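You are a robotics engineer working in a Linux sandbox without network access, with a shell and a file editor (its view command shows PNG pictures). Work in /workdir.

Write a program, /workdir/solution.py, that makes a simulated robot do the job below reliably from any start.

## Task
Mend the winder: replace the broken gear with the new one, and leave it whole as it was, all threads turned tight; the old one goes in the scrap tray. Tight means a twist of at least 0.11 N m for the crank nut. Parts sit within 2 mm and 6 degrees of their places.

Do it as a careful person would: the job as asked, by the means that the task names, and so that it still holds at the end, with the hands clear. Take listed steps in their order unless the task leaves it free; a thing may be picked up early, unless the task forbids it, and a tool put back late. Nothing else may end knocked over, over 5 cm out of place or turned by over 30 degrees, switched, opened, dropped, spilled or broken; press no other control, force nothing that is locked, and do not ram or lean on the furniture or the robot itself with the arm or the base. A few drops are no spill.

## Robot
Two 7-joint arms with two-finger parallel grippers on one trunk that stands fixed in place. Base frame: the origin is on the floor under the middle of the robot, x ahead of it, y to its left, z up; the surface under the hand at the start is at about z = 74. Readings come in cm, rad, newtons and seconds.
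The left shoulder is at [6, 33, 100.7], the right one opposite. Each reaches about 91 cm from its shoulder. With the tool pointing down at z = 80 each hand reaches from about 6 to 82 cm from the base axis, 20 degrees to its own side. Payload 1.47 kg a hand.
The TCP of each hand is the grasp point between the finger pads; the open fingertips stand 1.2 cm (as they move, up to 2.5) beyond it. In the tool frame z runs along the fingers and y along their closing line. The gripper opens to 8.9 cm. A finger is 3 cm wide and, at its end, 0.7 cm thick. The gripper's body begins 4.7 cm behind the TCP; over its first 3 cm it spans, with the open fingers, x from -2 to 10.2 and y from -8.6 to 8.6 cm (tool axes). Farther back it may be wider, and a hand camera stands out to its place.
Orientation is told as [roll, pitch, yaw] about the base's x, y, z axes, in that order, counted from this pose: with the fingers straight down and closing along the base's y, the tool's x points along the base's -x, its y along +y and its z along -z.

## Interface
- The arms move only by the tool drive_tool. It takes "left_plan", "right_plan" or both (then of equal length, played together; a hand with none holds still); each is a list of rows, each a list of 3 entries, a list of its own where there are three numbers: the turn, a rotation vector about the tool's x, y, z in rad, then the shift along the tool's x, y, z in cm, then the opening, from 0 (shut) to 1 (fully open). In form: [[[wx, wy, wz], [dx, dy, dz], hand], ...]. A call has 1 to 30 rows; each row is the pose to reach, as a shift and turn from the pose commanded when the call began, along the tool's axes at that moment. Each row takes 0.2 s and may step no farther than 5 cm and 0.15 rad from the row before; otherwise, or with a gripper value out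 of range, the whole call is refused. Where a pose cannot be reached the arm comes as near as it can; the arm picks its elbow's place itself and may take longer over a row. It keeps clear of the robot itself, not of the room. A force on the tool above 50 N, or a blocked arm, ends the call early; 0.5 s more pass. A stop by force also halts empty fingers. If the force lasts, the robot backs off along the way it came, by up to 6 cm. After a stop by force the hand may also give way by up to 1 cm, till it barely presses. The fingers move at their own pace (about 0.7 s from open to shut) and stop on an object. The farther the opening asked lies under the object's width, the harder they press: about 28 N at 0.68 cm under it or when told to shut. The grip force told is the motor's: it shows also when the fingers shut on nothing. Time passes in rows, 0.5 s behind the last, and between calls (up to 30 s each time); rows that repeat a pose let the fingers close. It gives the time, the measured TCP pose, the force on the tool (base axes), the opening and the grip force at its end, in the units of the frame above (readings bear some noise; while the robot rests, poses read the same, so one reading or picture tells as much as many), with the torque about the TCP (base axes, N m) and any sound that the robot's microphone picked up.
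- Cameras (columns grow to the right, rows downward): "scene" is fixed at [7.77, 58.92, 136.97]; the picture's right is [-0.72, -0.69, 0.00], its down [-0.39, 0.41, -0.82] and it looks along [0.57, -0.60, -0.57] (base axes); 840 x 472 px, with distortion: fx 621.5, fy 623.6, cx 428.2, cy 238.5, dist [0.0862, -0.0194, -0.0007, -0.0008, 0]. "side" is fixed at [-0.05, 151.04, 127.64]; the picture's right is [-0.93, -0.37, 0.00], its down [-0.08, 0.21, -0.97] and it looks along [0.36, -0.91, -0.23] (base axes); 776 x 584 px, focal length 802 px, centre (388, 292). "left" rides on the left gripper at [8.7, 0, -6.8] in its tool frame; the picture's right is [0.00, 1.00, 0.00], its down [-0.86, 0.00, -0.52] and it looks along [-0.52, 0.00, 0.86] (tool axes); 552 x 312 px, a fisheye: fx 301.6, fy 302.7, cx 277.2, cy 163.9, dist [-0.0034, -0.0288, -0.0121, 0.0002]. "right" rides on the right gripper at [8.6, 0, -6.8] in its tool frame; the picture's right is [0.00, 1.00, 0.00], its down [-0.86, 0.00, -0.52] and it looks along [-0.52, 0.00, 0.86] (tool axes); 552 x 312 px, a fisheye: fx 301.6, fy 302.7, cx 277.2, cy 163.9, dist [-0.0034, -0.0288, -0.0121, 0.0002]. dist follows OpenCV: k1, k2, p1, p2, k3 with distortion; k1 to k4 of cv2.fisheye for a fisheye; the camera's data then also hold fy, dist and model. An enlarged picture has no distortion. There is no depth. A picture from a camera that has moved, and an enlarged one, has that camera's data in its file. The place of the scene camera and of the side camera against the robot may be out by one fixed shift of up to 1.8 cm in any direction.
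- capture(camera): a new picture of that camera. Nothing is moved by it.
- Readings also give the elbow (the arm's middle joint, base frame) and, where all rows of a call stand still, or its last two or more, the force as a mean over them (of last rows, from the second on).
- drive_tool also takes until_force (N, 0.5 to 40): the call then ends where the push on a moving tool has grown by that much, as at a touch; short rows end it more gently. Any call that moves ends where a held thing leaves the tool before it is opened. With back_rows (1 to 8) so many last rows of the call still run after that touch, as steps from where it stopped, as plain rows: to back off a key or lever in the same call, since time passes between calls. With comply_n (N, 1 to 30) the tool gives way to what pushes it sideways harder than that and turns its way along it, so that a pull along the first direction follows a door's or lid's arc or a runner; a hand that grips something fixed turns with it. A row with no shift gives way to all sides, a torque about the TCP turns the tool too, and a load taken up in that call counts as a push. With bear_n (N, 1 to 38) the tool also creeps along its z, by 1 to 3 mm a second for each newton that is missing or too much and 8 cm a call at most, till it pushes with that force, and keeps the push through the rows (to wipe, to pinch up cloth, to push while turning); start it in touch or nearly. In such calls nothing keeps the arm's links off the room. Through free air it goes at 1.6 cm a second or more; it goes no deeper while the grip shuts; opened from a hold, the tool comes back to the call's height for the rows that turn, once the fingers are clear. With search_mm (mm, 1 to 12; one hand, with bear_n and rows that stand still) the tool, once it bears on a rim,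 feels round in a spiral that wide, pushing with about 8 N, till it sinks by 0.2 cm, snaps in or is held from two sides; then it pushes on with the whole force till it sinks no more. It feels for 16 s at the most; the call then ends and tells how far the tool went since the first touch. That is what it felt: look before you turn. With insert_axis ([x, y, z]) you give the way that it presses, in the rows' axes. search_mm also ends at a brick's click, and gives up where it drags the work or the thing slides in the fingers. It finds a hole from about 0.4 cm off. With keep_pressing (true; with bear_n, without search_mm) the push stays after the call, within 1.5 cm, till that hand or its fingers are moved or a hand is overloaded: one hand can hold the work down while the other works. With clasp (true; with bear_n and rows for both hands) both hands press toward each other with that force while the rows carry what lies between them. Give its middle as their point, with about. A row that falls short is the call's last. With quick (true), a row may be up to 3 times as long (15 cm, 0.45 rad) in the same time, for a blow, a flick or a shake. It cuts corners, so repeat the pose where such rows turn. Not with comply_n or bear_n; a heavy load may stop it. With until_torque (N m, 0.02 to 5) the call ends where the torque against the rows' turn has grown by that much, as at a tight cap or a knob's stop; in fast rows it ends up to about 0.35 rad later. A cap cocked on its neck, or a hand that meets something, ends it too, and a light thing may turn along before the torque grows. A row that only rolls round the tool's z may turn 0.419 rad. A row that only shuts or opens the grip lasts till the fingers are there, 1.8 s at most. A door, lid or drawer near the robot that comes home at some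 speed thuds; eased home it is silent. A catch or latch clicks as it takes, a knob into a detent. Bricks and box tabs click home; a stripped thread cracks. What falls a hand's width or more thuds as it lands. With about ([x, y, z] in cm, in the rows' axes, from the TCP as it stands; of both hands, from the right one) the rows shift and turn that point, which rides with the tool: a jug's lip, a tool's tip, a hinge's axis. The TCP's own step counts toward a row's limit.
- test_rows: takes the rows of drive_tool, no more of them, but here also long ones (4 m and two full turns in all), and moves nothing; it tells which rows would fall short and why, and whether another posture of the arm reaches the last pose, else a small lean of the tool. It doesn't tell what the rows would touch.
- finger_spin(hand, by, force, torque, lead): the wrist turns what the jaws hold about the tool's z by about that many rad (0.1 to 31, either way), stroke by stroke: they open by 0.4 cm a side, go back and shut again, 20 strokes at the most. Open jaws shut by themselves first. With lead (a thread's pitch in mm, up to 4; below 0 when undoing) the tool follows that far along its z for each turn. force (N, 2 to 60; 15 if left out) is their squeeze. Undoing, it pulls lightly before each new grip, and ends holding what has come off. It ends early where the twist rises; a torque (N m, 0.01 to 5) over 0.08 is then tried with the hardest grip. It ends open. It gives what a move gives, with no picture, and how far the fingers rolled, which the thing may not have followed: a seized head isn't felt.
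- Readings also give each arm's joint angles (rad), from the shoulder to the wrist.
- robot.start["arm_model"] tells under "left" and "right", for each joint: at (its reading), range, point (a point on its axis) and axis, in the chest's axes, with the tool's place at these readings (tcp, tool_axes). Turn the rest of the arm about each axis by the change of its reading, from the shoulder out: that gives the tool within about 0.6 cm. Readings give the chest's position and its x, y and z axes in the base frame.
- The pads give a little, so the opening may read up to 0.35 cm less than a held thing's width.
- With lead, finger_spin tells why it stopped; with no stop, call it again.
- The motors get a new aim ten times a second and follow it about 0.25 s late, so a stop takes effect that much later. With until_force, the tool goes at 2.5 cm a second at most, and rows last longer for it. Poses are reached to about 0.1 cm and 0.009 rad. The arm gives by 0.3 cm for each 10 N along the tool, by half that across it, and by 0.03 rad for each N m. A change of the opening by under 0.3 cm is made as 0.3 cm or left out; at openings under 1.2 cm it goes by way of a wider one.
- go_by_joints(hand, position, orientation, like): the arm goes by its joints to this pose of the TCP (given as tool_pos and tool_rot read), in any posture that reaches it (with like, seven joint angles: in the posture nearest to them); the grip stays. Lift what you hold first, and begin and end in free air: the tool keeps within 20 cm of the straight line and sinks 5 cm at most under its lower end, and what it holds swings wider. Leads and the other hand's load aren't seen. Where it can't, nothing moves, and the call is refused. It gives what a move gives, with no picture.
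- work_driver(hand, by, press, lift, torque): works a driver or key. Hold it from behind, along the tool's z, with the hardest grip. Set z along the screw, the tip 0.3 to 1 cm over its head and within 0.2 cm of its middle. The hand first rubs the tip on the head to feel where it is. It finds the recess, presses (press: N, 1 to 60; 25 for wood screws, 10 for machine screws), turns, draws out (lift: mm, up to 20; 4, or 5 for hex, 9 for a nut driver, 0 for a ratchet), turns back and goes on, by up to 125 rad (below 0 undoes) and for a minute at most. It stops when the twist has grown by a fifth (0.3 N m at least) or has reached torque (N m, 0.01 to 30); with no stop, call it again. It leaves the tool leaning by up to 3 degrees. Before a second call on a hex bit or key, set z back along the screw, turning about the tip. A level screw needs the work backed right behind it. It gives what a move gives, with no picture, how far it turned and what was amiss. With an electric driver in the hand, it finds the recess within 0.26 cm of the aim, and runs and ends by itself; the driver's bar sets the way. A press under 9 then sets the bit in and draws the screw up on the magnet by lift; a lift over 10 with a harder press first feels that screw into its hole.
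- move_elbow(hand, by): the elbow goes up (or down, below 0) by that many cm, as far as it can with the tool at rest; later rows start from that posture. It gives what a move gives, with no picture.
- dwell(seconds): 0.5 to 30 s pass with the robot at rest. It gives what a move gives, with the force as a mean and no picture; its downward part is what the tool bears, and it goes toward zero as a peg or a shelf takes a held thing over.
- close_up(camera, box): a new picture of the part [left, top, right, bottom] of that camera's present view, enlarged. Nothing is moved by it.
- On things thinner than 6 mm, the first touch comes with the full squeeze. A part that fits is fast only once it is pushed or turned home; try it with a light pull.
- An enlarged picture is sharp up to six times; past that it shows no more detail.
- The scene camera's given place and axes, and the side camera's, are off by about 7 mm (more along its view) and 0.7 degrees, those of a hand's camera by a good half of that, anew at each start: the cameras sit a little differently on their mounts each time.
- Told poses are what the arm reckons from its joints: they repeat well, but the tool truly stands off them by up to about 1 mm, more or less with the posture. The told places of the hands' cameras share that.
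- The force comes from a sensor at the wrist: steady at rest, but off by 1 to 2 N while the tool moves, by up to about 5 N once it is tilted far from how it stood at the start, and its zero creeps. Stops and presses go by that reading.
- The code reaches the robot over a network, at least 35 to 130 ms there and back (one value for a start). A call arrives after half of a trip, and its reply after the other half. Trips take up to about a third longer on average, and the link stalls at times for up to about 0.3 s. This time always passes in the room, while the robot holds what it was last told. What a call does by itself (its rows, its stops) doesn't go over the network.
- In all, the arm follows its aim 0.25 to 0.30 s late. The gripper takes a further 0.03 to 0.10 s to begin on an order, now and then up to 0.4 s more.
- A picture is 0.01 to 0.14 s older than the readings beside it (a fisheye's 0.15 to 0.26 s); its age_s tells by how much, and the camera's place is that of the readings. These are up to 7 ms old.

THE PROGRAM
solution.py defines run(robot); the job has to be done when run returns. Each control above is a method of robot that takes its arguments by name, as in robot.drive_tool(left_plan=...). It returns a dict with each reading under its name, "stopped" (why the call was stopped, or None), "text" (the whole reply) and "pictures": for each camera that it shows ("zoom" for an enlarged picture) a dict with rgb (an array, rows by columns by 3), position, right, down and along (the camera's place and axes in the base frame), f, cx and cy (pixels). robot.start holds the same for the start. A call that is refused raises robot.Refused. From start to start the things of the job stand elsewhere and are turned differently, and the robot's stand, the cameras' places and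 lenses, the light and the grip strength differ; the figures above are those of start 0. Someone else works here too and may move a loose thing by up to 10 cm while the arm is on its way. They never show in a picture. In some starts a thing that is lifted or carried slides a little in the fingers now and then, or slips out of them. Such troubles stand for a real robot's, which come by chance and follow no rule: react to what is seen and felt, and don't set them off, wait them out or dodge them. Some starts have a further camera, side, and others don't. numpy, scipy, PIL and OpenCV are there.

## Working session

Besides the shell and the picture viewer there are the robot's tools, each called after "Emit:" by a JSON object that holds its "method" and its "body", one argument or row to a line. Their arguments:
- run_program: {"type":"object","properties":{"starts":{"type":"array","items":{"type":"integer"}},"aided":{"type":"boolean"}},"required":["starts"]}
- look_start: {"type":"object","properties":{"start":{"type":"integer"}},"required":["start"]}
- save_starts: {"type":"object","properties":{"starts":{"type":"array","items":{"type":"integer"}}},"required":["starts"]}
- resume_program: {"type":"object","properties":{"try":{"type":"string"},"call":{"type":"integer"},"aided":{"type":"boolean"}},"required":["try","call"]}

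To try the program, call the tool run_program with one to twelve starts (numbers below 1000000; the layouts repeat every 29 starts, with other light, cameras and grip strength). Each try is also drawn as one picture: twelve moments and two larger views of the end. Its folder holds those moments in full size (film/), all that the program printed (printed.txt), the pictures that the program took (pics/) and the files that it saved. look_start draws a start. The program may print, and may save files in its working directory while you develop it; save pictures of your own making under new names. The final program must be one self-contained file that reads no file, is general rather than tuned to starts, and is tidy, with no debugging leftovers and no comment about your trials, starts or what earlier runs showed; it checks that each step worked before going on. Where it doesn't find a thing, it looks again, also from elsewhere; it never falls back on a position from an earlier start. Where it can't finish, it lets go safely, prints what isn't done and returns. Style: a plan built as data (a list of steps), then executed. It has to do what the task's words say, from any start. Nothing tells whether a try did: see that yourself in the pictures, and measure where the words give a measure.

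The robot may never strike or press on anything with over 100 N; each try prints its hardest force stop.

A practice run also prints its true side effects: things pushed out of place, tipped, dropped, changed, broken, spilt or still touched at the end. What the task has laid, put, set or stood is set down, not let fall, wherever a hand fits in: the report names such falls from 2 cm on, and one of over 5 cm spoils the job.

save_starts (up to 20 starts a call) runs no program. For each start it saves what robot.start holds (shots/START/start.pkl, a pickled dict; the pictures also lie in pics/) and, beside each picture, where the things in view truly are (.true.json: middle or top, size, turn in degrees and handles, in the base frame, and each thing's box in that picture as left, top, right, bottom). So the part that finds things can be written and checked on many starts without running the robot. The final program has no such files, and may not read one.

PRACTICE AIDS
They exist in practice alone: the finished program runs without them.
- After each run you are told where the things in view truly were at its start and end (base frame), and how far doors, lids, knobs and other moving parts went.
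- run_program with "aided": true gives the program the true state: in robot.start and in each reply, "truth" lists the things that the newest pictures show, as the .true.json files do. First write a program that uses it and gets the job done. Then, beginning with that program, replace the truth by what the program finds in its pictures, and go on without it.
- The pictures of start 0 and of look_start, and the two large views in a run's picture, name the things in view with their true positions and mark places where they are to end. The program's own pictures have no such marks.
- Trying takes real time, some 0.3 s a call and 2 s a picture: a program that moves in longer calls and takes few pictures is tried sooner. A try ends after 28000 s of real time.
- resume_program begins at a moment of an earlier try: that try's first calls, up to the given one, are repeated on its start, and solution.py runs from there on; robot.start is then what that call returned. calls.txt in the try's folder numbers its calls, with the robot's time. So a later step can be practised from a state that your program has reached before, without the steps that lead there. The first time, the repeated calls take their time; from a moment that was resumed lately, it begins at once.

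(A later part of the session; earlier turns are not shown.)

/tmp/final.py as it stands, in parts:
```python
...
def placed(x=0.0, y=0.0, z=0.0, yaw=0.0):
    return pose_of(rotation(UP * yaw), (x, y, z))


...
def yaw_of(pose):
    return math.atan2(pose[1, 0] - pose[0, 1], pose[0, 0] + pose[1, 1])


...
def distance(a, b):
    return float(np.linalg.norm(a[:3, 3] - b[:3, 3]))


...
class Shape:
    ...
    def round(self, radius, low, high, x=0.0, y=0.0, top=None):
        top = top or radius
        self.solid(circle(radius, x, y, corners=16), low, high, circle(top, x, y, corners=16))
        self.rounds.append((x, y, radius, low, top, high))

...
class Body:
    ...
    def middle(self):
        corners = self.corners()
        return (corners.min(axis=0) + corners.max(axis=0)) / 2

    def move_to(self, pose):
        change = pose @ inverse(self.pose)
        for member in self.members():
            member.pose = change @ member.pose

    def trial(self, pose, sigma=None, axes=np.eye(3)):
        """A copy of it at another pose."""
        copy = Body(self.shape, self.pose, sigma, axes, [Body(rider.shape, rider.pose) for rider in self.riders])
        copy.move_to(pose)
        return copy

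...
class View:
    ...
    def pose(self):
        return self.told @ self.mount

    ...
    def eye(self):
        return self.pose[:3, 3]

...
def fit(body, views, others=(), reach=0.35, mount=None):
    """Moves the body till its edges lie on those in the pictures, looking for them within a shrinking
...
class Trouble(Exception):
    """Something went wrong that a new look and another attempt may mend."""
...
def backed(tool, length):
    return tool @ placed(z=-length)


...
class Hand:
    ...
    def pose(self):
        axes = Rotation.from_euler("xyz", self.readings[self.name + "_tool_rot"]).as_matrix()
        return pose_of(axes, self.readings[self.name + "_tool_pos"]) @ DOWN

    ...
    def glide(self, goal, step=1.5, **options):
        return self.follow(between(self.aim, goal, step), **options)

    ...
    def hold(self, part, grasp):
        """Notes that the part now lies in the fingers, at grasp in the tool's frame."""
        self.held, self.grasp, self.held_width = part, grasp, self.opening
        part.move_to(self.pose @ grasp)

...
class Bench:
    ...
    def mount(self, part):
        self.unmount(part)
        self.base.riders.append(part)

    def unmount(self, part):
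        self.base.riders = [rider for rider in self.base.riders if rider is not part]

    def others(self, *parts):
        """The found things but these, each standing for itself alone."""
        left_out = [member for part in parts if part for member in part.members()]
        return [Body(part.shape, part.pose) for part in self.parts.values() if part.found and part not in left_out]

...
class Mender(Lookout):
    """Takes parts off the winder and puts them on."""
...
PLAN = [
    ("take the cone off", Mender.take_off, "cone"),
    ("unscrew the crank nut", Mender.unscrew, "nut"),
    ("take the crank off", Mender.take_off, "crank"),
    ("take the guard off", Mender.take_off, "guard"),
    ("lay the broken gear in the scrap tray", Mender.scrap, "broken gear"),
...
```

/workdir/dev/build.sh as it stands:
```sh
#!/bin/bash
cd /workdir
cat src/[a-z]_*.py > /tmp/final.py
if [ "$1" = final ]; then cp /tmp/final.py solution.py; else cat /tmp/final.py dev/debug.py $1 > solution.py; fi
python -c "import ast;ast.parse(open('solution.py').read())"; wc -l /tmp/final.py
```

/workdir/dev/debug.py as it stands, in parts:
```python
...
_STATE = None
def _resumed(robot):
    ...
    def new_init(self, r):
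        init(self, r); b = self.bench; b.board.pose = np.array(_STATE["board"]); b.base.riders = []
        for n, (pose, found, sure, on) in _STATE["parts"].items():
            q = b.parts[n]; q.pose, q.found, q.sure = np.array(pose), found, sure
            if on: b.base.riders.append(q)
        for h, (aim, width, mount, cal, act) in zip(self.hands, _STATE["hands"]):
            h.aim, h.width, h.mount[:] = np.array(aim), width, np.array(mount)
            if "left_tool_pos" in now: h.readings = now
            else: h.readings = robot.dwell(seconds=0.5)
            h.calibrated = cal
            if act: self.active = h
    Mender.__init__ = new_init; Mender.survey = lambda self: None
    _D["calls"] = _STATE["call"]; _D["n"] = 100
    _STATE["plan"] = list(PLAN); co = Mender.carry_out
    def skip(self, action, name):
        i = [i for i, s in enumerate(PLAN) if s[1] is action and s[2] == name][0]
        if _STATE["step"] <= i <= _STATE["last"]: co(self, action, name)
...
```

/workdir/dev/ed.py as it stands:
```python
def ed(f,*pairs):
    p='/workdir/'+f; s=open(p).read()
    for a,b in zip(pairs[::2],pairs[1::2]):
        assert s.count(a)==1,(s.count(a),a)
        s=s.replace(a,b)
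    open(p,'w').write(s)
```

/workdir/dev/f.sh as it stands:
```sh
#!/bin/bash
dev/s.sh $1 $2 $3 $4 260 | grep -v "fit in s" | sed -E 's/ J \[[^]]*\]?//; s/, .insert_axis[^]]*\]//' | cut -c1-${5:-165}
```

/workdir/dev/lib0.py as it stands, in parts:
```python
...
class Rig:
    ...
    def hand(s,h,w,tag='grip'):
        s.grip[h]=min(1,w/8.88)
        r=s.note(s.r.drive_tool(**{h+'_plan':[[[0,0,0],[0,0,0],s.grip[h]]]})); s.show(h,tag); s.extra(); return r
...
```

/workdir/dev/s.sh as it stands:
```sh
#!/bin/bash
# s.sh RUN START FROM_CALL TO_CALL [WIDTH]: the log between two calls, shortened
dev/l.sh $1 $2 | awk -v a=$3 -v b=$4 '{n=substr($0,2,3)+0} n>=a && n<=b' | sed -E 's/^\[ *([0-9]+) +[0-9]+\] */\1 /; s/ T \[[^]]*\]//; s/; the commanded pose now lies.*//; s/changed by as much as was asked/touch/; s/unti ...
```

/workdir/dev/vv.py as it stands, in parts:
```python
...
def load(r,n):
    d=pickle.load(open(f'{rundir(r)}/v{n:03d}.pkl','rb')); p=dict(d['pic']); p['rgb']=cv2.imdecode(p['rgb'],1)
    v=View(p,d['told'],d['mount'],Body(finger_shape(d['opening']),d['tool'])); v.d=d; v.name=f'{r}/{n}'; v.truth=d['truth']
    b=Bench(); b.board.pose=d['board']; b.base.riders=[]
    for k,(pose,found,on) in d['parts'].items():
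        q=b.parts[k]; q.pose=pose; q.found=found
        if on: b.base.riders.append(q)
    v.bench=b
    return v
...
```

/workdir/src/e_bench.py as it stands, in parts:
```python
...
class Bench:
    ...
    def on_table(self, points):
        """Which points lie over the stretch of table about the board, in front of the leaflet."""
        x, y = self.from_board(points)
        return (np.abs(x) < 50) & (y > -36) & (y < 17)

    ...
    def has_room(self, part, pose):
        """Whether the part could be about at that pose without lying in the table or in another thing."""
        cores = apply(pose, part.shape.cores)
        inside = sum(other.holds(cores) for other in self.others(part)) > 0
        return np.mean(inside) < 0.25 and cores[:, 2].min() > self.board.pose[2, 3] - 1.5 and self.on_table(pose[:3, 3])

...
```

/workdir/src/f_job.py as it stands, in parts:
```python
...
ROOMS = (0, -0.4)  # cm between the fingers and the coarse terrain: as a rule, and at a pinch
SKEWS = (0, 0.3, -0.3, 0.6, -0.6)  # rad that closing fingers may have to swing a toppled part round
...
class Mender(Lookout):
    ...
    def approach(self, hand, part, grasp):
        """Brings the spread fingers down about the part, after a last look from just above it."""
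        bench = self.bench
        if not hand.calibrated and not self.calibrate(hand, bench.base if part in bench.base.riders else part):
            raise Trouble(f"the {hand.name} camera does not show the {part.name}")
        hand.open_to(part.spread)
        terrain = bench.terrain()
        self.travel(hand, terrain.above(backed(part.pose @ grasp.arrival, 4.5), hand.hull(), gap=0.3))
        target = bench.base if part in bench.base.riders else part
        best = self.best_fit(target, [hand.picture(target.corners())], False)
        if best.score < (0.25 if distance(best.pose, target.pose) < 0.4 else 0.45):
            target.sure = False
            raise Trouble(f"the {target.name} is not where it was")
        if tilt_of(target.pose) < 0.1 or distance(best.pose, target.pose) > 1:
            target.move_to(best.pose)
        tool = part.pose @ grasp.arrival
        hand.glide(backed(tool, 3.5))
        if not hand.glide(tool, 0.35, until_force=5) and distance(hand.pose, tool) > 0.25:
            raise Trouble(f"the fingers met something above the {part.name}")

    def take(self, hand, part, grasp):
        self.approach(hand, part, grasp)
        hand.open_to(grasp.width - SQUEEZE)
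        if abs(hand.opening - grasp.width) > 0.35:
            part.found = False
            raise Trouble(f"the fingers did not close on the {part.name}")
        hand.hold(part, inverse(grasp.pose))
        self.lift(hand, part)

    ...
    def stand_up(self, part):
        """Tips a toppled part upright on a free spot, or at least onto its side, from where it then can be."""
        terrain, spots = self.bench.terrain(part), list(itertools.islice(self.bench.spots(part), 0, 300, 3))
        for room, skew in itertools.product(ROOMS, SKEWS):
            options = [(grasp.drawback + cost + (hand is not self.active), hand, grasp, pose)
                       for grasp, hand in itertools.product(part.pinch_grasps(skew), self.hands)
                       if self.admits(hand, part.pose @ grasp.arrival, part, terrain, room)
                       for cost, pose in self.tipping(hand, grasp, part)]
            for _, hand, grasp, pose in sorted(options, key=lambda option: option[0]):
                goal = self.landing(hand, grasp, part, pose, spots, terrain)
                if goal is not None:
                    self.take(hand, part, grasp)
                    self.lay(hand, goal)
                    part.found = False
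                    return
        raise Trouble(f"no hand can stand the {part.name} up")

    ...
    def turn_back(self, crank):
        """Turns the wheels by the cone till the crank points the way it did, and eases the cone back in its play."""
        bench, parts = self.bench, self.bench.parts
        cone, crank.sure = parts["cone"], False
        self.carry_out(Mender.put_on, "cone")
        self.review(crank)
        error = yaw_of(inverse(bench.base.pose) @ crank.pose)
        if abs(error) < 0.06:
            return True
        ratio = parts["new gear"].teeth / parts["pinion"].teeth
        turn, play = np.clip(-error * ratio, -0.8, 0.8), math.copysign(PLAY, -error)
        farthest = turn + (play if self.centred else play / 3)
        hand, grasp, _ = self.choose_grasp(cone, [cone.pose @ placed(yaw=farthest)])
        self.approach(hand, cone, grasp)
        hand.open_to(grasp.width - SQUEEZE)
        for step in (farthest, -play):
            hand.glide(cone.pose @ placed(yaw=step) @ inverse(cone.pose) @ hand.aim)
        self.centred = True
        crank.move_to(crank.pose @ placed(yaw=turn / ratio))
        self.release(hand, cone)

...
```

View /workdir/runs/043_start150/film.png

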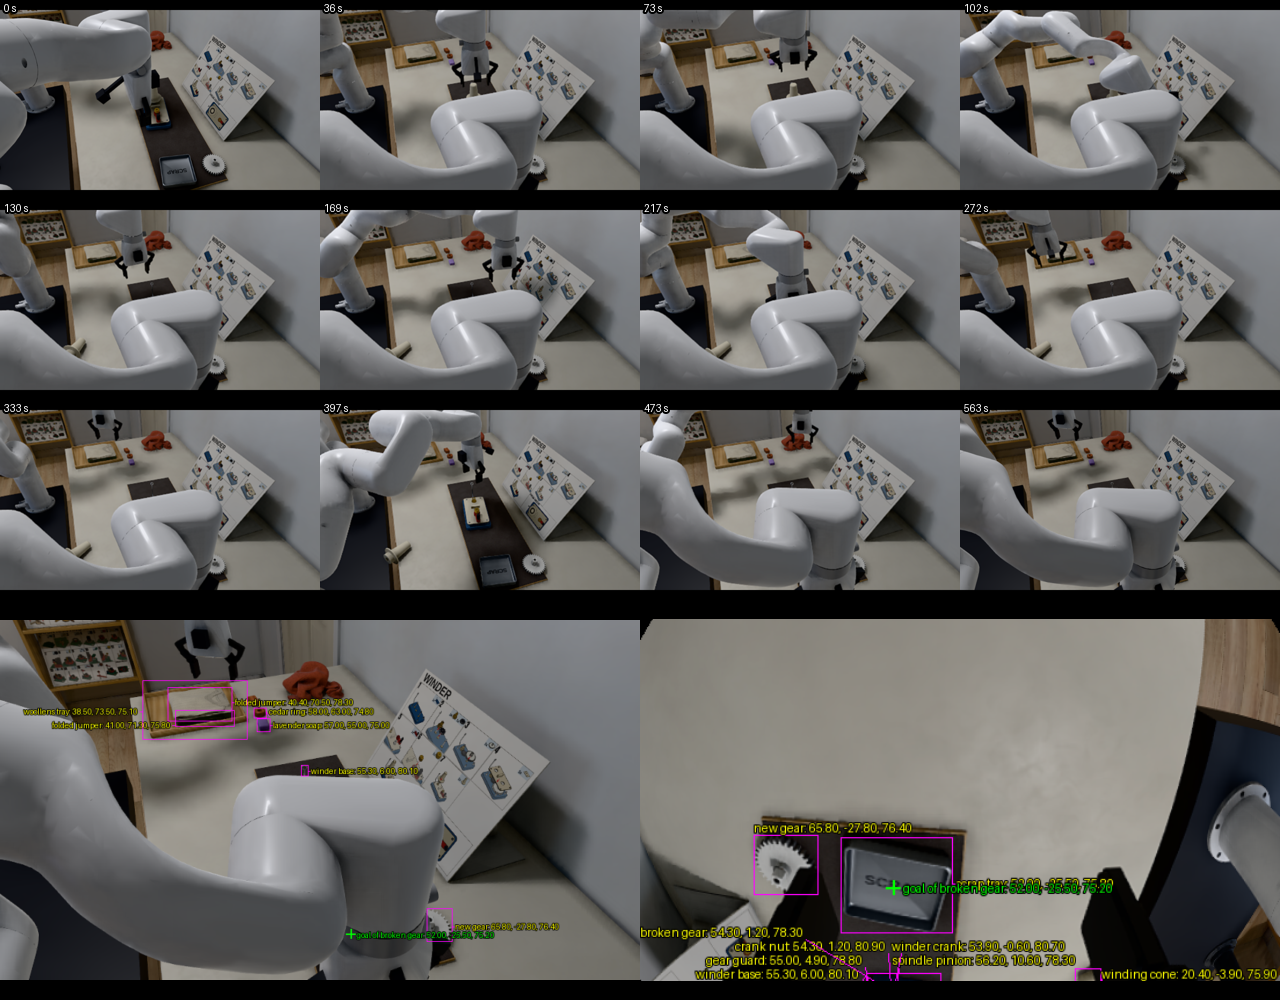

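```bash
cd /workdir; dev/f.sh 43 155 351 380 230 | grep -v "^[0-9]* \(review\|locate\|hunt\|examine\|recover\)"
```

```text
351 . l 5  -> [57.45, 11.27, 85.96] [0.004, 0.002, 1.342] F [0.0, -0.1, 0.1] o 1.25 row 5: the held thing left the tool; the commanded pose is now the measured one 
351 TROUBLE the nut slipped out of the left hand
352 . l 1  -> [57.46, 11.28, 85.97] [0.004, 0.002, 1.342] F [0.1, -0.1, 0.2] o 3.44  
353 . l 6  -> [57.43, 11.3, 92.0] [0.002, 0.002, 1.342] F [-0.1, 0.0, 0.1] o 3.44  
354 . l 5  -> [56.2, 5.54, 93.2] [0.004, 0.002, 1.342] F [0.0, 0.1, 0.2] o 3.44  
355 . l 1  -> [56.2, 5.55, 93.21] [0.004, 0.002, 1.342] F [-0.2, 0.0, 0.1] o 8.88  
356 sight nut v[82] [57.44 11.27 76.01] 2s 0.68 [51.94 9.84 75.76] y158.5 t176.8 | err [-0.13  0.27 -0.44] dyaw -41.5 tilt 180 next 0.62/t29 0.62/t26 0.62/t26 0.61/t26 0.60
357 . l 5  -> [51.73, 8.3, 85.23] [0.004, 0.002, 1.34] F [0.3, 0.2, 0.3] o 8.88  
359 . l 13  -> [53.4, 9.2, 85.22] [0.0, 0.001, 2.65] F [-0.2, 0.0, 0.4] o 8.88  
360 sight nut v[83, 84] [51.97  9.87 75.05] 10s 0.59 [51.97 9.59 76.06] y174.3 t177.8 | err [-0.13  0.01 -0.14] dyaw -25.7 tilt 180 next 0.60/t3 0.59/t2 0.58/t3 0.58/t2 0.58/t2 
360 fit nut v[83, 84] (False,) score 0.59 n901 free [51.96 9.58 76.06] y174.5 t177.7 | err [-0.13  0.01 -0.14] dyaw -25.5 tilt 180 0.4s
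360 = nut [51.96 9.58 76.06] y174.5 t177.7 seat [11.76 -4.09  3.1 ] | err [-0.13  0.01 -0.14] dyaw -25.5 tilt 180
360 = nut [51.96 9.58 76.06] y174.5 t177.7 seat [11.76 -4.09  3.1 ] | err [-0.13  0.01 -0.14] dyaw -25.5 tilt 180
360 stand_up nut
360 approach left nut 
361 . l 1  -> [53.4, 9.2, 85.21] [0.0, 0.001, 2.65] F [-0.1, -0.1, 0.4] o 3.39  
362 . l 25  -> [48.42, 9.37, 81.18] [0.002, -0.481, 0.19] F [0.0, -0.3, 0.5] o 3.39  
363 . l 3  -> [48.27, 9.24, 80.91] [0.0, -0.503, 0.091] F [0.0, -0.2, 0.4] o 3.39  
364 fit nut v[85] (False,) score 0.64 n435 free [51.94 9.55 76.15] y64.2 t179.6 | err [-0.15 -0.04 -0.05] dyaw 44.2 tilt 180 0.2s
365 . l 1  -> [48.75, 9.35, 79.94] [0.0, -0.503, 0.092] F [-0.3, 0.0, 0.3] o 3.39  
366 . l 10 {'uf': 5} -> [50.21, 9.4, 77.29] [-0.002, -0.503, 0.092] F [-0.2, -0.2, 0.4] o 3.39 row 10: F touch
366 TROUBLE the fingers met something above the nut
367 . l 6  -> [50.2, 9.43, 83.26] [0.0, -0.503, 0.092] F [-0.3, 0.0, 0.2] o 3.39  
368 . l 8  -> [46.2, 8.96, 93.2] [-0.002, 0.002, 0.094] F [0.0, -0.2, 0.5] o 3.39  
369 . l 1  -> [46.21, 8.96, 93.2] [-0.002, 0.002, 0.094] F [0.1, -0.2, 0.6] o 8.83  
370 sight nut v[86] [51.97  9.62 76.01] 2s 0.66 [52.04 9.69 76.02] y82.8 t177.5 | err [-0.03  0.08 -0.18] dyaw -27.2 tilt 180 next 0.74/t9 0.74/t9 0.73/t9 0.61/t74 0.61/t7
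371 . l 5  -> [50.52, 9.52, 85.51] [-0.002, 0.002, 0.094] F [-0.1, 0.1, 0.4] o 8.83  
373 . l 13  -> [51.87, 8.14, 85.53] [0.002, -0.004, 1.4] F [-0.1, 0.1, 0.3] o 8.83  
374 sight nut v[87, 88] [52.08  9.68 75.31] 10s 0.62 [51.96 9.60 76.13] y-152.0 t178.7 | err [-0.13  0.02 -0.07] dyaw 8.0 tilt 180 next 0.64/t1 0.63/t1 0.63/t1 0.63/t1 0.63/t1 
374 fit nut v[87, 88] (False,) score 0.62 n901 free [51.96 9.60 76.13] y-150.7 t178.7 | err [-0.13  0.02 -0.07] dyaw 9.3 tilt 180 0.4s
374 = nut [51.96 9.60 76.13] y-150.7 t178.7 seat [11.76 -4.02  3.12] | err [-0.13  0.02 -0.07] dyaw 9.3 tilt 180
374 = nut [51.96 9.60 76.13] y-150.7 t178.7 seat [11.76 -4.02  3.12] | err [-0.13  0.02 -0.07] dyaw 9.3 tilt 180
374 stand_up nut
374 approach left nut 
375 . l 1  -> [51.86, 8.14, 85.53] [0.002, -0.004, 1.4] F [-0.3, 0.1, 0.4] o 3.44  
376 . l 17  -> [48.27, 9.04, 80.93] [0.002, -0.504, 0.152] F [0.1, -0.2, 0.4] o 3.44  
377 fit nut v[89] (False,) score 0.63 n436 free [51.96 9.59 76.14] y66.1 t179.5 | err [-0.13 -0.01 -0.06] dyaw -43.9 tilt 180 0.2s
378 . l 1  -> [48.74, 9.07, 80.05] [0.003, -0.504, 0.154] F [-0.1, -0.1, 0.5] o 3.44  
379 . l 10 {'uf': 5} -> [50.21, 9.41, 77.35] [0.002, -0.503, 0.154] F [-0.5, 0.1, 1.2] o 3.44 row 10: F touch
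379 TROUBLE the fingers met something above the nut
380 . l 6  -> [50.2, 9.38, 83.34] [-0.003, -0.499, 0.155] F [-0.2, -0.1, 0.2] o 3.44  
```

```bash
cd /workdir; python - <<'E'
import glob,pickle,numpy as np,math
np.set_printoptions(precision=2,suppress=True)
for d in sorted(glob.glob('runs/043_*')):
    f=sorted(glob.glob(d+'/v*.pkl'))[20]; v=pickle.load(open(f,'rb')); t=v['truth'].get('winder parts board'); B=v['board']
    if t: print(d[-3:], B[:3,3]+[0,0,.4]-t['centre'], round(math.degrees(math.atan2(B[1,0],B[0,0]))-t['yaw'],1))
E
dev/f.sh 43 155 440 466 230 | grep "= nut\|uf\|TROU"; cat src/c_vision.py | sed -n 1,254p | grep -n "^def \|^class \|    def " 
```

```text
148 [ 0.   -0.8   0.02] 0.4
149 [0.32 0.16 0.01] -0.4
150 [ 0.22 -0.24 -0.02] -0.2
151 [-0.4   0.16  0.01] 0.3
152 [-0.03  0.17  0.02] 0.3
153 [0.66 0.45 0.01] -0.3
154 [ 0.58  0.11 -0.  ] 0.4
155 [0.86 0.59 0.01] -0.4
156 [ 0.41 -0.14  0.04] -0.0
157 [-0.53 -0.76  0.01] -1.4
158 [ 0.71 -0.18  0.02] 1.5
159 [ 0.39 -0.01  0.01] 0.6
444 . l 10 {'uf': 5} -> [50.19, 9.51, 77.16] [-0.002, -0.494, 0.049] F [-1.4, 0.2, 1.5] o 3.36 row 10: F touch
446 . l 3 {'uf': 9} -> [50.28, 9.51, 78.15] [-0.004, -0.501, 0.051] F [0.1, 0.1, 0.0] o 2.03  
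448 . l 18 {'uf': 5} -> [46.81, -2.84, 78.11] [0.0, 1.099, 2.422] F [0.0, 0.1, 0.4] o 2.03  
449 = nut [47.74 -3.67 76.32] y-136.3 t88.2 seat [24.55 -3.86  1.54] | err [-0.03 -0.23  0.14] dyaw -4.3 tilt 89
451 . l 2 {'uf': 4} -> [46.54, -2.59, 77.51] [0.0, 1.099, 2.423] F [0.1, 0.1, 0.3] o 2.03  
452 . l 10 {'uf': 2.5} -> [46.59, -2.63, 76.91] [0.002, 1.099, 2.423] F [0.4, -0.3, 1.0] o 2.03 row 9: F touch
454 = nut [47.52 -3.46 75.12] y-136.4 t88.2 seat [24.49 -5.06  1.54] | err [ 0.05 -0.23  0.14] dyaw -5.4 tilt 90
461 = nut [47.36 -3.16 74.85] y47.6 t92.4 seat [24.34 -5.33  1.61] | err [-0.13  0.06 -0.18] dyaw -1.4 tilt 90
461 = nut [47.36 -3.16 74.85] y47.6 t92.4 seat [24.34 -5.33  1.61] | err [-0.13  0.06 -0.18] dyaw -1.4 tilt 90
466 . l 11 {'uf': 5} -> [48.96, -4.69, 77.42] [-0.003, -0.3, 2.402] F [-0.9, -0.2, 0.7] o 3.39 row 11: F touch
466 TROUBLE the fingers met something above the nut
14:class Body:
19:    def __init__(self, shape, pose=np.eye(4), sigma=None, axes=np.eye(3), riders=()):
26:    def evidence(self):
30:    def members(self):
33:    def corners(self):
36:    def middle(self):
40:    def move_to(self, pose):
45:    def trial(self, pose, sigma=None, axes=np.eye(3)):
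51:    def holds(self, points, margin=0.0):
55:    def hides(self, points, eye, margin=-0.02):
62:    def edges(self, eye):
74:class View:
77:    def __init__(self, picture, told, mount, fingers):
91:    def pose(self):
95:    def eye(self):
98:    def project(self, points):
109:    def sample(self, image, pixels):
112:    def shows(self, points, others=()):
119:    def share(self, hue, points):
125:    def from_above(self, grid, z, cell):
132:    def darkness(self, grid, z, size):
139:    def match(self, points, tangents, reach):
165:def fit(body, views, others=(), reach=0.35, mount=None):
202:def best_of(bodies):
206:def edge_directions(view, grid, z, cell):
216:def search(body, views, span, period=TURN, count=4, allowed=None, coarseness=1):
```

```bash
cd /workdir; sed -n 14,200p src/c_vision.py; cat dev/r1.py | head -30
```

```text
class Body:
    """A shape at a pose. Its riders move with it. Sigma tells how far a fit may move it along and
    about the given axes; score is the share of its visible edges that the last fit found, but at
    most twice their share in any one picture."""

    def __init__(self, shape, pose=np.eye(4), sigma=None, axes=np.eye(3), riders=()):
        self.shape, self.pose = shape, pose.copy()
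        self.sigma, self.axes = sigma, axes
        self.riders = list(riders)
        self.score = self.seen = 0.0

    @property
    def evidence(self):
        """How many more of its edge points were found than chance would give."""
        return self.seen * (self.score - 0.3)

    def members(self):
        return [self, *self.riders]

    def corners(self):
        return np.vstack([apply(body.pose, corners) for body in self.members() for corners, _ in body.shape.solids])

    def middle(self):
        corners = self.corners()
        return (corners.min(axis=0) + corners.max(axis=0)) / 2

    def move_to(self, pose):
        change = pose @ inverse(self.pose)
        for member in self.members():
            member.pose = change @ member.pose

    def trial(self, pose, sigma=None, axes=np.eye(3)):
        """A copy of it at another pose."""
        copy = Body(self.shape, self.pose, sigma, axes, [Body(rider.shape, rider.pose) for rider in self.riders])
        copy.move_to(pose)
        return copy

    def holds(self, points, margin=0.0):
        """Which points lie inside it."""
        return self.hides(points, points, margin)

    def hides(self, points, eye, margin=-0.02):
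        hidden = np.zeros(len(points), bool)
        for member in self.members():
            into = inverse(member.pose)
            hidden |= member.shape.hides(apply(into, points), apply(into, eye), margin)
        return hidden

    def edges(self, eye):
        """The edge points that it does not hide from eye itself, and their tangents."""
        points, tangents = [], []
        for member in self.members():
            own_points, own_tangents = member.shape.edges(apply(inverse(member.pose), eye))
            points.append(apply(member.pose, own_points))
            tangents.append(own_tangents @ member.pose[:3, :3].T)
        points, tangents = np.vstack(points), np.vstack(tangents)
        shown = ~self.hides(points, eye)
        return points[shown], tangents[shown]


class View:
    """One picture of a hand's camera. The mount is the camera's true place within its told one."""

    def __init__(self, picture, told, mount, fingers):
        self.rgb = np.asarray(picture["rgb"])
        self.tones = cv2.GaussianBlur(np.sqrt(self.rgb.astype(np.float32) / 255 + 0.02), (0, 0), 0.8)
        self.grain = max(float(np.median(np.linalg.norm(np.diff(self.tones, axis=1), axis=2))), 0.0012)
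        self.focal = np.array([picture["f"], picture.get("fy", picture["f"])])
        self.centre = np.array([picture["cx"], picture["cy"]]) - 0.5
        self.fisheye = picture["dist"] if picture.get("model") == "fisheye" else None
        self.told, self.mount, self.fingers = told, mount, fingers
        covered = np.zeros(self.rgb.shape[:2], np.uint8)
        for corners, _ in fingers.shape.solids:
            cv2.fillConvexPoly(covered, cv2.convexHull(self.project(apply(fingers.pose, corners)).astype(np.int32)), 1)
        self.open = cv2.erode(1 - covered, np.ones((7, 7)), borderValue=0).astype(np.float32)

    @property
    def pose(self):
        return self.told @ self.mount

    @property
    def eye(self):
        return self.pose[:3, 3]

    def project(self, points):
        local = apply(inverse(self.pose), points)
        if self.fisheye is None:
            plane = np.clip(local[..., :2] / np.maximum(local[..., 2:], 1e-3), -8, 8)
        else:
            radius = np.linalg.norm(local[..., :2], axis=-1, keepdims=True) + 1e-9
            angle = np.minimum(np.arctan2(radius, local[..., 2:]), 1.35)
            bend = 1 + sum(k * angle ** (2 * i + 2) for i, k in enumerate(self.fisheye))
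            plane = local[..., :2] / radius * angle * bend
        return plane * self.focal + self.centre

    def sample(self, image, pixels):
        return cv2.remap(image, pixels.astype(np.float32), None, cv2.INTER_LINEAR, borderMode=cv2.BORDER_REPLICATE)

    def shows(self, points, others=()):
        pixels = self.project(points)
        shown = np.all((pixels > 4) & (pixels < np.array(self.rgb.shape[1::-1]) - 5), axis=1)
        for body, margin in [(self.fingers, 0.06)] + [(body, 0.0) for body in others]:
            shown[shown] = ~body.hides(points[shown], self.eye, margin)
        return shown

    def share(self, hue, points):
        """The share of the points (along the last axis but one) at which the picture has that hue."""
        pixels = self.project(points).reshape(-1, points.shape[-2], 2).astype(np.float32)
        colours = cv2.remap(cv2.blur(self.rgb, (3, 3)), pixels, None, cv2.INTER_LINEAR)
        return HUES[hue](*np.moveaxis(colours + 8.0, -1, 0)).mean(axis=-1).reshape(points.shape[:-2])

    def from_above(self, grid, z, cell):
        """The picture laid onto the level plane z, and which of the grid's cells it covers."""
        pixels = self.project(np.dstack([grid, np.full(grid.shape[:2], z)]))
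        shrink = cell * self.focal[0] / max(self.eye[2] - z, 5.0)
        tones = cv2.GaussianBlur(self.tones, (0, 0), max(0.3 * shrink, 0.1))
        return self.sample(tones, pixels), self.sample(self.open, pixels) > 0.99

    def darkness(self, grid, z, size):
        """For each cell of a level grid, the share of the square about it that is darker than most of the picture."""
        cell = grid[0, 1, 0] - grid[0, 0, 0]
        tones, covered = self.from_above(grid, z, cell)
        dark = covered & (tones.mean(axis=2) < 0.8 * np.median(self.tones))
        return cv2.blur(dark.astype(np.float32), (round(size / cell),) * 2)

    def match(self, points, tangents, reach):
        """For each edge point: the offset (cm) to the picture's best edge within reach across it, the
        way that offset runs in space, how clear that edge is, and the pixels to a cm."""
        pixels = self.project(points)
        jacobian = np.stack([self.project(points + 0.01 * axis) - pixels for axis in np.eye(3)], axis=2) / 0.01
        along = unit(np.einsum("nij,nj->ni", jacobian, tangents))
        across = along[:, ::-1] * (1, -1)
        gradient = np.einsum("ni,nij->nj", across, jacobian)
        scale = np.linalg.norm(gradient, axis=1) + 1e-6
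        span = int(reach * np.median(scale)) + 4
        steps = np.arange(-span, span + 1)
        line = pixels[:, None] + steps[None, :, None] * across[:, None]
        side = along[:, None] * np.clip(scale * 0.04, 1, 2.5)[:, None, None]
        before, middle, after = (self.sample(self.tones, line + k * side) for k in (-1, 0, 1))
        profile = (before + middle + after) / 3
        strength = np.linalg.norm(profile[:, 2:] - profile[:, :-2], axis=2) / 2
        skew = np.linalg.norm(after - before, axis=2)[:, 2:-2] / (2 * np.linalg.norm(side, axis=2) + 1e-6)
        low, peak, high = strength[:, :-2], strength[:, 1:-1], strength[:, 2:]
        offsets = steps[2:-2] + np.clip((high - low) / (2 * np.maximum(2 * peak - low - high, 1e-9)), -0.5, 0.5)
        clear = peak ** 2 / (peak ** 2 + (2.5 * self.grain) ** 2 + 4 * skew ** 2) * (peak >= low) * (peak > high)
        width = np.maximum(reach * scale, 1.5)[:, None]
        merit = clear * (peak / (peak.max(axis=1, keepdims=True) + 1e-9)) ** 0.3 * np.exp(-2 * (offsets / width) ** 2)
        best = (np.arange(len(points)), merit.argmax(axis=1))
        return offsets[best] / scale, unit(gradient), clear[best], scale


def fit(body, views, others=(), reach=0.35, mount=None):
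    """Moves the body till its edges lie on those in the pictures, looking for them within a shrinking
    reach (cm). A camera's mount, if given, is moved too."""
    prior, axes = body.pose.copy(), np.kron(np.eye(2), body.axes)
    stiffness = np.diag(np.array([*body.sigma, *MOUNT_SIGMA], float) ** -2)
    stiffness[:6, :6] = axes @ stiffness[:6, :6] @ axes.T
    for reach in np.geomspace(reach, 0.05, 1 + math.ceil(2 * math.log(reach / 0.05))):
        edges, total = [], 0
        for view in views:
            points, tangents = body.edges(view.eye)
            shown, total = view.shows(points, others), total + len(points)
            if shown.sum() > 2:
                edges.append((view, apply(inverse(body.pose), points[shown]), tangents[shown] @ body.pose[:3, :3]))
        for _ in range(3):
            gone = np.concatenate([twist(body.pose, prior), np.zeros(6) if mount is None else twist(mount, np.eye(4))])
            normal, pull, hits = stiffness.copy(), -stiffness @ gone, []
            for view, points, tangents in edges:
                points = apply(body.pose, points)
                offset, way, clear, scale = view.match(points, tangents @ body.pose[:3, :3].T, reach)
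                width = np.maximum(reach, 1.5 / scale)
                weight = clear * np.maximum(1 - (offset / width) ** 2, 0) ** 2 / width ** 2
                camera = -view.pose[:3, :3] * (view.mount is mount)
                rows = np.hstack([way, np.cross(points - body.pose[:3, 3], way),
                                  way @ camera, np.cross(points - view.eye, way) @ camera])
                normal += rows.T @ (rows * weight[:, None])
                pull += rows.T @ (offset * weight)
                hits.append(clear * (np.abs(offset) < np.maximum(0.04, 1.2 / scale)))
            step = np.linalg.solve(normal, pull)
            body.move_to(pose_of(rotation(step[3:6]) @ body.pose[:3, :3], body.pose[:3, 3] + step[:3]))
            body.seen = sum(map(len, hits))
            body.score = min([sum(map(np.sum, hits)) / max(body.seen, min(0.4 * total, 150 * len(views)), 1)]
                             + [2 * found.mean() for found in hits if len(found) > 0.2 * body.seen])
            if mount is not None:
                mount[:] = mount @ pose_of(rotation(step[9:]), step[6:9])
    return body

exec(open('/workdir/dev/vv.py').read().split("if __name__")[0])
import re
class R: pass
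r=R(); r.start=pickle.load(open('shots/4/start.pkl','rb'))
M=Mender(r); M.active=M.hands[0]; M.active.calibrated=True
for d in sorted(glob.glob('runs/03[239]_start*')):
    L=open(d+'/log.txt').read().split('\n'); run=d.split('/')[1].replace('_start','.')
    for i,l in enumerate(L):
        m=re.search(r'fit winder v\[(\d+)\] \(False,\) score ([\d.]+) n(\d+) (\w+) \[(\S+) (\S+) \S+\] y(\S+)',l)
        if m and '= guard' in L[i+1]:
            n=int(m[1]); v=load(run,n); M.bench=v.bench; b=v.bench.base
            g=re.search(r'\[(\S+) (\S+) (\S+)\] y(\S+) t(\S+)',L[i+1][12:]); gd=v.bench.parts['guard']
            if float(g[5])<1.5: gd.move_to(placed(float(g[1]),float(g[2]),float(g[3]),math.radians(float(g[4]))))
            o=v.bench.others(b); p0=b.pose.copy()
            def rel(p): q=inverse(p0)@p; return f'{q[0,3]:5.2f} {q[1,3]:5.2f} {math.degrees(yaw_of(q)):4.1f}'
            cur=M.best_fit(b,[v],False); t=fit(b.attempt(p0,RESTING),[v],o,0.15); t2=fit(b.attempt(p0,RESTING),[v],o,0.25)
            feels=0
            for l2 in L[i+1:]:
                if 'search_mm' in l2: feels+=1
                if 'release' in l2 or 'see_held' in l2: break
            print(f'{run:8} v{n} n{cur.seen:4.0f} cur {cur.score:.2f} {rel(cur.pose)} | .15 {t.score:.2f} {rel(t.pose)} | .25 {t2.score:.2f} {rel(t2.pose)} feel {feels}')
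            break
```

```bash
cd /workdir; cat dev/vv.py | head -24; cat > dev/b1.py <<'E'
exec(open('/workdir/dev/vv.py').read().split("if __name__")[0])
import re,time
np.set_printoptions(precision=2,suppress=True)
for d in sorted(glob.glob('runs/043_*')):
    run=d.split('/')[1].replace('_start','.'); L=open(d+'/log.txt').read(); S=L[:L.index('carry_out')]
    sights=re.findall(r'sight new gear v\[([\d, ]+)\]',S)
    last=max(int(x) for s in sights for x in s.split(','))
    v=load(run,last+1); tr=pickle.load(open(d+f'/v{last+9:03d}.pkl','rb'))['truth'].get('winder parts board'); b=v.bench.board
    def err(B): return f"{(B[:3,3]-tr['centre'])[:2]} {math.degrees(yaw_of(B))-tr['yaw']:4.1f}"
    mounts={}
    for n in range(1,last+2):
        p=pickle.load(open(d+f'/v{n:03d}.pkl','rb'))
        if not np.allclose(p['mount'],np.eye(4)): mounts[p['hand']]=p['mount']
    views=[]
    for n in range(1,last+1):
        w=load(run,n); h=pickle.load(open(d+f'/v{n:03d}.pkl','rb'))['hand']
        if h in mounts: w.mount=mounts[h]; views.append(w)
    t0=time.time(); c=fit(b.trial(b.pose,b.sigma),views,v.bench.others(),1.5)
    print(run,len(views),err(b.pose),'->',err(c.pose),f'{c.score:.2f} {c.seen} {time.time()-t0:.1f}s')
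E
python dev/b1.py
```

```text
import pickle,os,sys,glob,json,time
exec(compile(''.join(open(f).read() for f in sorted(glob.glob('/workdir/src/[a-z]_*.py'))),'src','exec'))
np.set_printoptions(precision=2,suppress=True,linewidth=180)
_v=open('/workdir/dev/vis.py').read(); exec(_v[_v.index('def overlay'):_v.index('def winder')])
def rundir(r):
    a=str(r).split('.'); return glob.glob(f'/workdir/runs/{int(a[0]):03d}_'+(f'start{a[1]}' if len(a)>1 else '*'))[0]
def load(r,n):
    d=pickle.load(open(f'{rundir(r)}/v{n:03d}.pkl','rb')); p=dict(d['pic']); p['rgb']=cv2.imdecode(p['rgb'],1)
    v=View(p,d['told'],d['mount'],Body(finger_shape(d['opening']),d['tool'])); v.d=d; v.name=f'{r}/{n}'; v.truth=d['truth']
    b=Bench(); b.board.pose=d['board']; b.base.riders=[]
    for k,(pose,found,on) in d['parts'].items():
        q=b.parts[k]; q.pose=pose; q.found=found
        if on: b.base.riders.append(q)
    v.bench=b
    return v
def raw(v):
    im=v.rgb[...,::-1].copy(); cv2.putText(im,v.name,(4,16),0,.6,(0,255,255),1); return im
if __name__=='__main__' and sys.argv[0].endswith('vv.py'):
    r=sys.argv[1]; ims=[]
    for a in sys.argv[4:]:
        if a[0]=='o':
            for f in sorted(glob.glob(f'{rundir(r)}/o{int(a[1:]):03d}_*.jpg')):
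                im=cv2.imread(f); cv2.putText(im,os.path.basename(f),(4,16),0,.6,(0,255,255),1); ims.append(im)
        else: ims.append(raw(load(r,int(a))))
043.148 9 [ 0.  -0.8]  0.4 -> [-0.23  0.34] -0.1 0.38 493 0.5s
043.149 13 [0.32 0.16] -0.4 -> [0.   0.18] -0.9 0.20 523 0.5s
043.150 9 [ 0.22 -0.24] -0.2 -> [0.33 0.14] -0.3 0.30 417 0.4s
043.151 12 [-0.4   0.16]  0.3 -> [0.18 0.25]  0.3 0.18 501 0.4s
043.152 10 [-0.03  0.17]  0.3 -> [-0.34  0.32]  0.1 0.24 427 0.4s
043.153 14 [0.66 0.45] -0.3 -> [0.19 0.24] -0.4 0.20 432 0.5s
043.154 9 [0.58 0.11]  0.4 -> [-0.12  0.38] -0.1 0.18 444 0.3s
043.155 13 [0.86 0.59] -0.4 -> [ 0.02 -0.2 ] -0.9 0.18 456 0.4s
043.156 9 [ 0.41 -0.14] -0.0 -> [-0.06  0.24]  0.0 0.24 429 0.4s
043.157 18 [-0.53 -0.76] -1.4 -> [ 0.2 -0. ] -0.3 0.24 759 0.8s
043.158 14 [ 0.71 -0.18]  1.5 -> [0.11 0.38] -0.4 0.15 488 0.4s
043.159 9 [ 0.39 -0.01]  0.6 -> [-0.21  0.38]  0.7 0.08 311 0.3s
```

Emit:
{"method": "save_starts", "body": {
  "starts": [148,149,150,151,152,153,154,155,156,157,158,159]
}}

```text
shots/148: start.pkl, pics/000_scene.true.json, pics/000_right.true.json, pics/000_left.true.json, pics/000_side.true.json
shots/149: start.pkl, pics/000_scene.true.json, pics/000_right.true.json, pics/000_left.true.json, pics/000_side.true.json
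shots/150: start.pkl, pics/000_scene.true.json, pics/000_right.true.json, pics/000_left.true.json, pics/000_side.true.json
shots/151: start.pkl, pics/000_scene.true.json, pics/000_right.true.json, pics/000_left.true.json, pics/000_side.true.json
shots/152: start.pkl, pics/000_scene.true.json, pics/000_right.true.json, pics/000_left.true.json, pics/000_side.true.json
shots/153: start.pkl, pics/000_scene.true.json, pics/000_right.true.json, pics/000_left.true.json, pics/000_side.true.json
shots/154: start.pkl, pics/000_scene.true.json, pics/000_right.true.json, pics/000_left.true.json, pics/000_side.true.json
shots/155: start.pkl, pics/000_scene.true.json, pics/000_right.true.json, pics/000_left.true.json, pics/000_side.true.json
shots/156: start.pkl, pics/000_scene.true.json, pics/000_right.true.json, pics/000_left.true.json, pics/000_side.true.json
shots/157: start.pkl, pics/000_scene.true.json, pics/000_right.true.json, pics/000_left.true.json, pics/000_side.true.json
shots/158: start.pkl, pics/000_scene.true.json, pics/000_right.true.json, pics/000_left.true.json, pics/000_side.true.json
shots/159: start.pkl, pics/000_scene.true.json, pics/000_right.true.json, pics/000_left.true.json, pics/000_side.true.json
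```

```bash
cd /workdir; cat > dev/b2.py <<'E'
exec(open('/workdir/dev/vv.py').read().split("if __name__")[0])
import re,time
class R: pass
for d in sorted(glob.glob('runs/043_*')):
    run=d.split('/')[1].replace('_start','.'); L=open(d+'/log.txt').read(); S=L[:L.index('carry_out')]
    last=max(int(x) for s in re.findall(r'sight new gear v\[([\d, ]+)\]',S) for x in s.split(','))
    v=load(run,last+1); tr=pickle.load(open(d+f'/v{last+9:03d}.pkl','rb'))['truth'].get('winder parts board'); b=v.bench.board
    def err(B): return f"{(B[:3,3]-tr['centre'])[:2]} {math.degrees(yaw_of(B))-tr['yaw']:4.1f}"
    r=R(); r.start=pickle.load(open(f'shots/{run[4:]}/start.pkl','rb')); M=Mender(r)
    for n in range(1,last+2):
        p=pickle.load(open(d+f'/v{n:03d}.pkl','rb'))
        if not np.allclose(p['mount'],np.eye(4)): h=M.hands[p['hand']=='right']; h.mount[:]=p['mount']; h.calibrated=True
    views=[h.first_view for h in M.hands if h.calibrated]
    c=fit(b.trial(b.pose,b.sigma),views,v.bench.others(),1.5)
    print(run,len(views),err(b.pose),'->',err(c.pose),f'{c.score:.2f} {c.seen}')
E
python dev/b2.py
```

```text
043.148 1 [ 0.  -0.8]  0.4 -> [-0.08 -0.38] -0.2 0.65 173
043.149 2 [0.32 0.16] -0.4 -> [ 0.47 -0.37] -0.4 0.57 373
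043.150 1 [ 0.22 -0.24] -0.2 -> [ 0.46 -0.54] -0.2 0.58 195
043.151 1 [-0.4   0.16]  0.3 -> [-0.04  0.64]  1.6 0.52 194
043.152 1 [-0.03  0.17]  0.3 -> [ 0.36 -0.41]  0.1 0.54 176
043.153 2 [0.66 0.45] -0.3 -> [ 0.36 -0.14]  0.0 0.48 384
043.154 1 [0.58 0.11]  0.4 -> [-0.09 -0.23]  1.7 0.52 215
043.155 2 [0.86 0.59] -0.4 -> [ 0.02 -0.08] -1.7 0.54 369
043.156 1 [ 0.41 -0.14] -0.0 -> [ 0.58 -0.52] -0.3 0.56 186
043.157 2 [-0.53 -0.76] -1.4 -> [-0.17 -0.36] -0.8 0.50 345
043.158 2 [ 0.71 -0.18]  1.5 -> [ 0.55 -0.03]  1.3 0.64 389
043.159 1 [ 0.39 -0.01]  0.6 -> [ 0.69 -0.24]  0.8 0.63 135
```

```bash
cd /workdir; python - <<'E'
exec(open('dev/ed.py').read())
ed('src/f_job.py',
'''        if not hand.glide(tool, 0.35, until_force=5) and distance(hand.pose, tool) > 0.25:
            raise Trouble(f"the fingers met something above the {part.name}")
''','''        if hand.glide(tool, 0.35, until_force=5):
            return
        if distance(hand.pose, tool) > 0.55:
            hand.missed += [tool] if target is part else []
            raise Trouble(f"the fingers met something above the {part.name}")
        hand.glide(backed(hand.aim, 0.1))
''',
'''        hand.hold(part, inverse(grasp.pose))
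''','''        short = (inverse(hand.pose) @ part.pose @ grasp.arrival)[2, 3]
        hand.hold(part, inverse(backed(grasp.pose, short)))
''',
'''        for room, skew in itertools.product(ROOMS, SKEWS):
''','''        for room, skew in [(0.8, 0), *itertools.product(ROOMS, SKEWS)]:
''')
ed('src/e_bench.py','(y > -36)','(y > -41)','self.board.pose[2, 3] - 1.5 and','self.board.pose[2, 3] - 2.0 and')
E
cat dev/resume.py; dev/f.sh 43 150 30 44 200 | grep "^[0-9]* \. \|FORCED\|carry_out"; ls runs/043_start150/state* runs/043_start155/state*
```

```text
# resume.py RUN CALL [LAST_STEP] [extra.py] : build solution.py to go on from that saved state
import sys,pickle,glob,os,numpy as np
a=sys.argv[1].split('.'); d=glob.glob(f'/workdir/runs/{int(a[0]):03d}_start{a[1]}')[0]; n=int(d.split('start')[-1].split('_')[0])
st=pickle.load(open(f'{d}/state_{sys.argv[2]}.pkl','rb')); s=pickle.load(open(f'/workdir/shots/{n}/start.pkl','rb'))
def plain(x):
    if isinstance(x,dict): return {k:plain(v) for k,v in x.items() if k not in('rgb','text','truth','scene','side')}
    if isinstance(x,(list,tuple,np.ndarray)): return [plain(v) for v in x]
    return x.item() if isinstance(x,np.generic) else x
st=plain(st); st.update(start=plain(s),call=int(sys.argv[2]),last=int(sys.argv[3]) if len(sys.argv)>3 else 99)
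open('/tmp/state.py','w').write(f'_STATE = {st!r}\n'+(open(sys.argv[4]).read() if len(sys.argv)>4 else ''))
os.system('/workdir/dev/build.sh /tmp/state.py')
30 . l 1  -> [50.41, 9.16, 88.56] [-0.002, 0.002, -2.817] F [0.0, -0.1, 0.1] o 6.05  
31 . l 6  -> [50.39, 9.1, 94.59] [-0.002, 0.002, -2.817] F [-0.2, -0.3, 0.1] o 6.05  
32 . l 4  -> [55.96, 10.95, 93.17] [0.006, -0.004, -2.819] F [0.0, -0.1, 0.1] o 6.05  
33 . l 1  -> [55.95, 10.95, 93.17] [0.006, -0.004, -2.819] F [0.0, -0.4, 0.4] o 8.84  
35 . l 13  -> [50.14, 15.01, 93.17] [0.0, -0.002, -1.515] F [0.0, -0.1, 0.2] o 8.84  
37 . l 5  -> [49.21, 23.77, 93.14] [-0.002, -0.002, -1.509] F [-0.1, -0.4, 0.3] o 8.84  
39 . l 5  -> [52.45, 18.3, 95.03] [-0.002, -0.002, -1.509] F [-0.3, -0.2, -0.1] o 8.84  
41 . l 13  -> [56.49, 15.59, 94.97] [-0.003, -0.002, -2.82] F [-0.4, -0.2, 0.3] o 8.84  
43 . l 7  -> [53.79, 1.84, 93.16] [0.0, 0.004, -2.819] F [-0.3, -0.1, 0.6] o 8.84  
runs/043_start150/state_21.pkl
runs/043_start155/state_206.pkl
runs/043_start155/state_223.pkl
runs/043_start155/state_242.pkl
runs/043_start155/state_259.pkl
runs/043_start155/state_261.pkl
runs/043_start155/state_300.pkl
runs/043_start155/state_321.pkl
runs/043_start155/state_344.pkl
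runs/043_start155/state_36.pkl
runs/043_start155/state_56.pkl
```

```bash
cd /workdir; python - <<'E'
exec(open('dev/ed.py').read())
ed('dev/resume.py',"state_{sys.argv[2]}.pkl","state_{sys.argv[2].split(\":\")[0]}.pkl","call=int(sys.argv[2]),","call=int(sys.argv[2].split(':')[-1]),lost=':' in sys.argv[2],")
ed('dev/debug.py','''            if act: self.active = h
''','''            if act: self.active = h
        if _STATE.get("lost"):
            for h in self.hands: h.aim, h.width = h.pose, h.opening
            q = b.parts[PLAN[_STATE["step"]][2]]; b.unmount(q); q.found = q.sure = False
            q.move_to(placed(*(self.active.pose[:3, 3] - q.middle())) @ q.pose)
''')
E
python dev/resume.py 43.150 21:31 0
```

```text
1833 /tmp/final.py
```

Emit:
{"method": "resume_program", "body": {
  "try": "043_start150",
  "call": 31,
  "aided": true
}}

```text
start 150: the program ran to its end; ended at 632 s after 167 calls; force stops 0; side effects: none; picture: runs/045_start150/film.png
truly, at the start (base frame, cm): winder base middle [55.3, 6.0, 80.1], turned -102.0 degrees; new gear middle [65.8, -27.8, 76.4], turned -23.0 degrees; gear guard middle [55.0, 4.9, 78.8], turned -102.0 degrees; winder crank middle [53.9, -0.6, 80.7], turned -102.0 degrees; winding cone middle [56.2, 10.6, 83.3], turned -102.0 degrees; crank nut middle [54.3, 1.2, 80.9], turned -102.0 degrees; broken gear middle [54.3, 1.2, 78.3], turned -102.0 degrees; scrap tray top [52.0, -25.5, 75.2], turned -104.0 degrees; scrap tray middle [52.0, -25.5, 75.8], turned 166.0 degrees; winder parts board middle [58.0, -0.4, 74.4], turned -94.0 degrees
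truly, at the end (base frame, cm): winder base middle [55.3, 6.0, 80.1], turned -102.0 degrees; new gear middle [65.8, -27.8, 76.4], turned -23.0 degrees; gear guard middle [55.0, 4.9, 78.8], turned -102.0 degrees; winder crank middle [53.9, -0.6, 80.7], turned -102.0 degrees; winding cone middle [20.4, -4.0, 75.9], turned -53.0 degrees; crank nut middle [54.3, 1.2, 80.9], turned -102.0 degrees; broken gear middle [54.3, 1.2, 78.3], turned -102.0 degrees; scrap tray top [52.0, -25.5, 75.2], turned -104.0 degrees; lavender soap middle [57.0, 55.0, 75.0], turned -95.0 degrees; scrap tray middle [52.0, -25.5, 75.8], turned 166.0 degrees; cedar ring middle [58.0, 63.0, 74.8], turned 90.0 degrees; folded jumper middle [40.4, 70.5, 78.3], turned -89.0 degrees; folded jumper middle [41.0, 71.3, 75.8], turned -91.0 degrees; woollens tray middle [38.5, 73.5, 75.1], turned -90.0 degrees
Stopped: the cone is nowhere to be seen. Not done: take the cone off, unscrew the crank nut, take the crank off, take the guard off, lay the broken gear in the scrap tray, see how the small wheels stand, put the new gear on, put the guard on, put the crank on, screw the crank nut tight, put the cone on, see that the crank points as it did.
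calls 198 pictures 170 t 632 real 791
```

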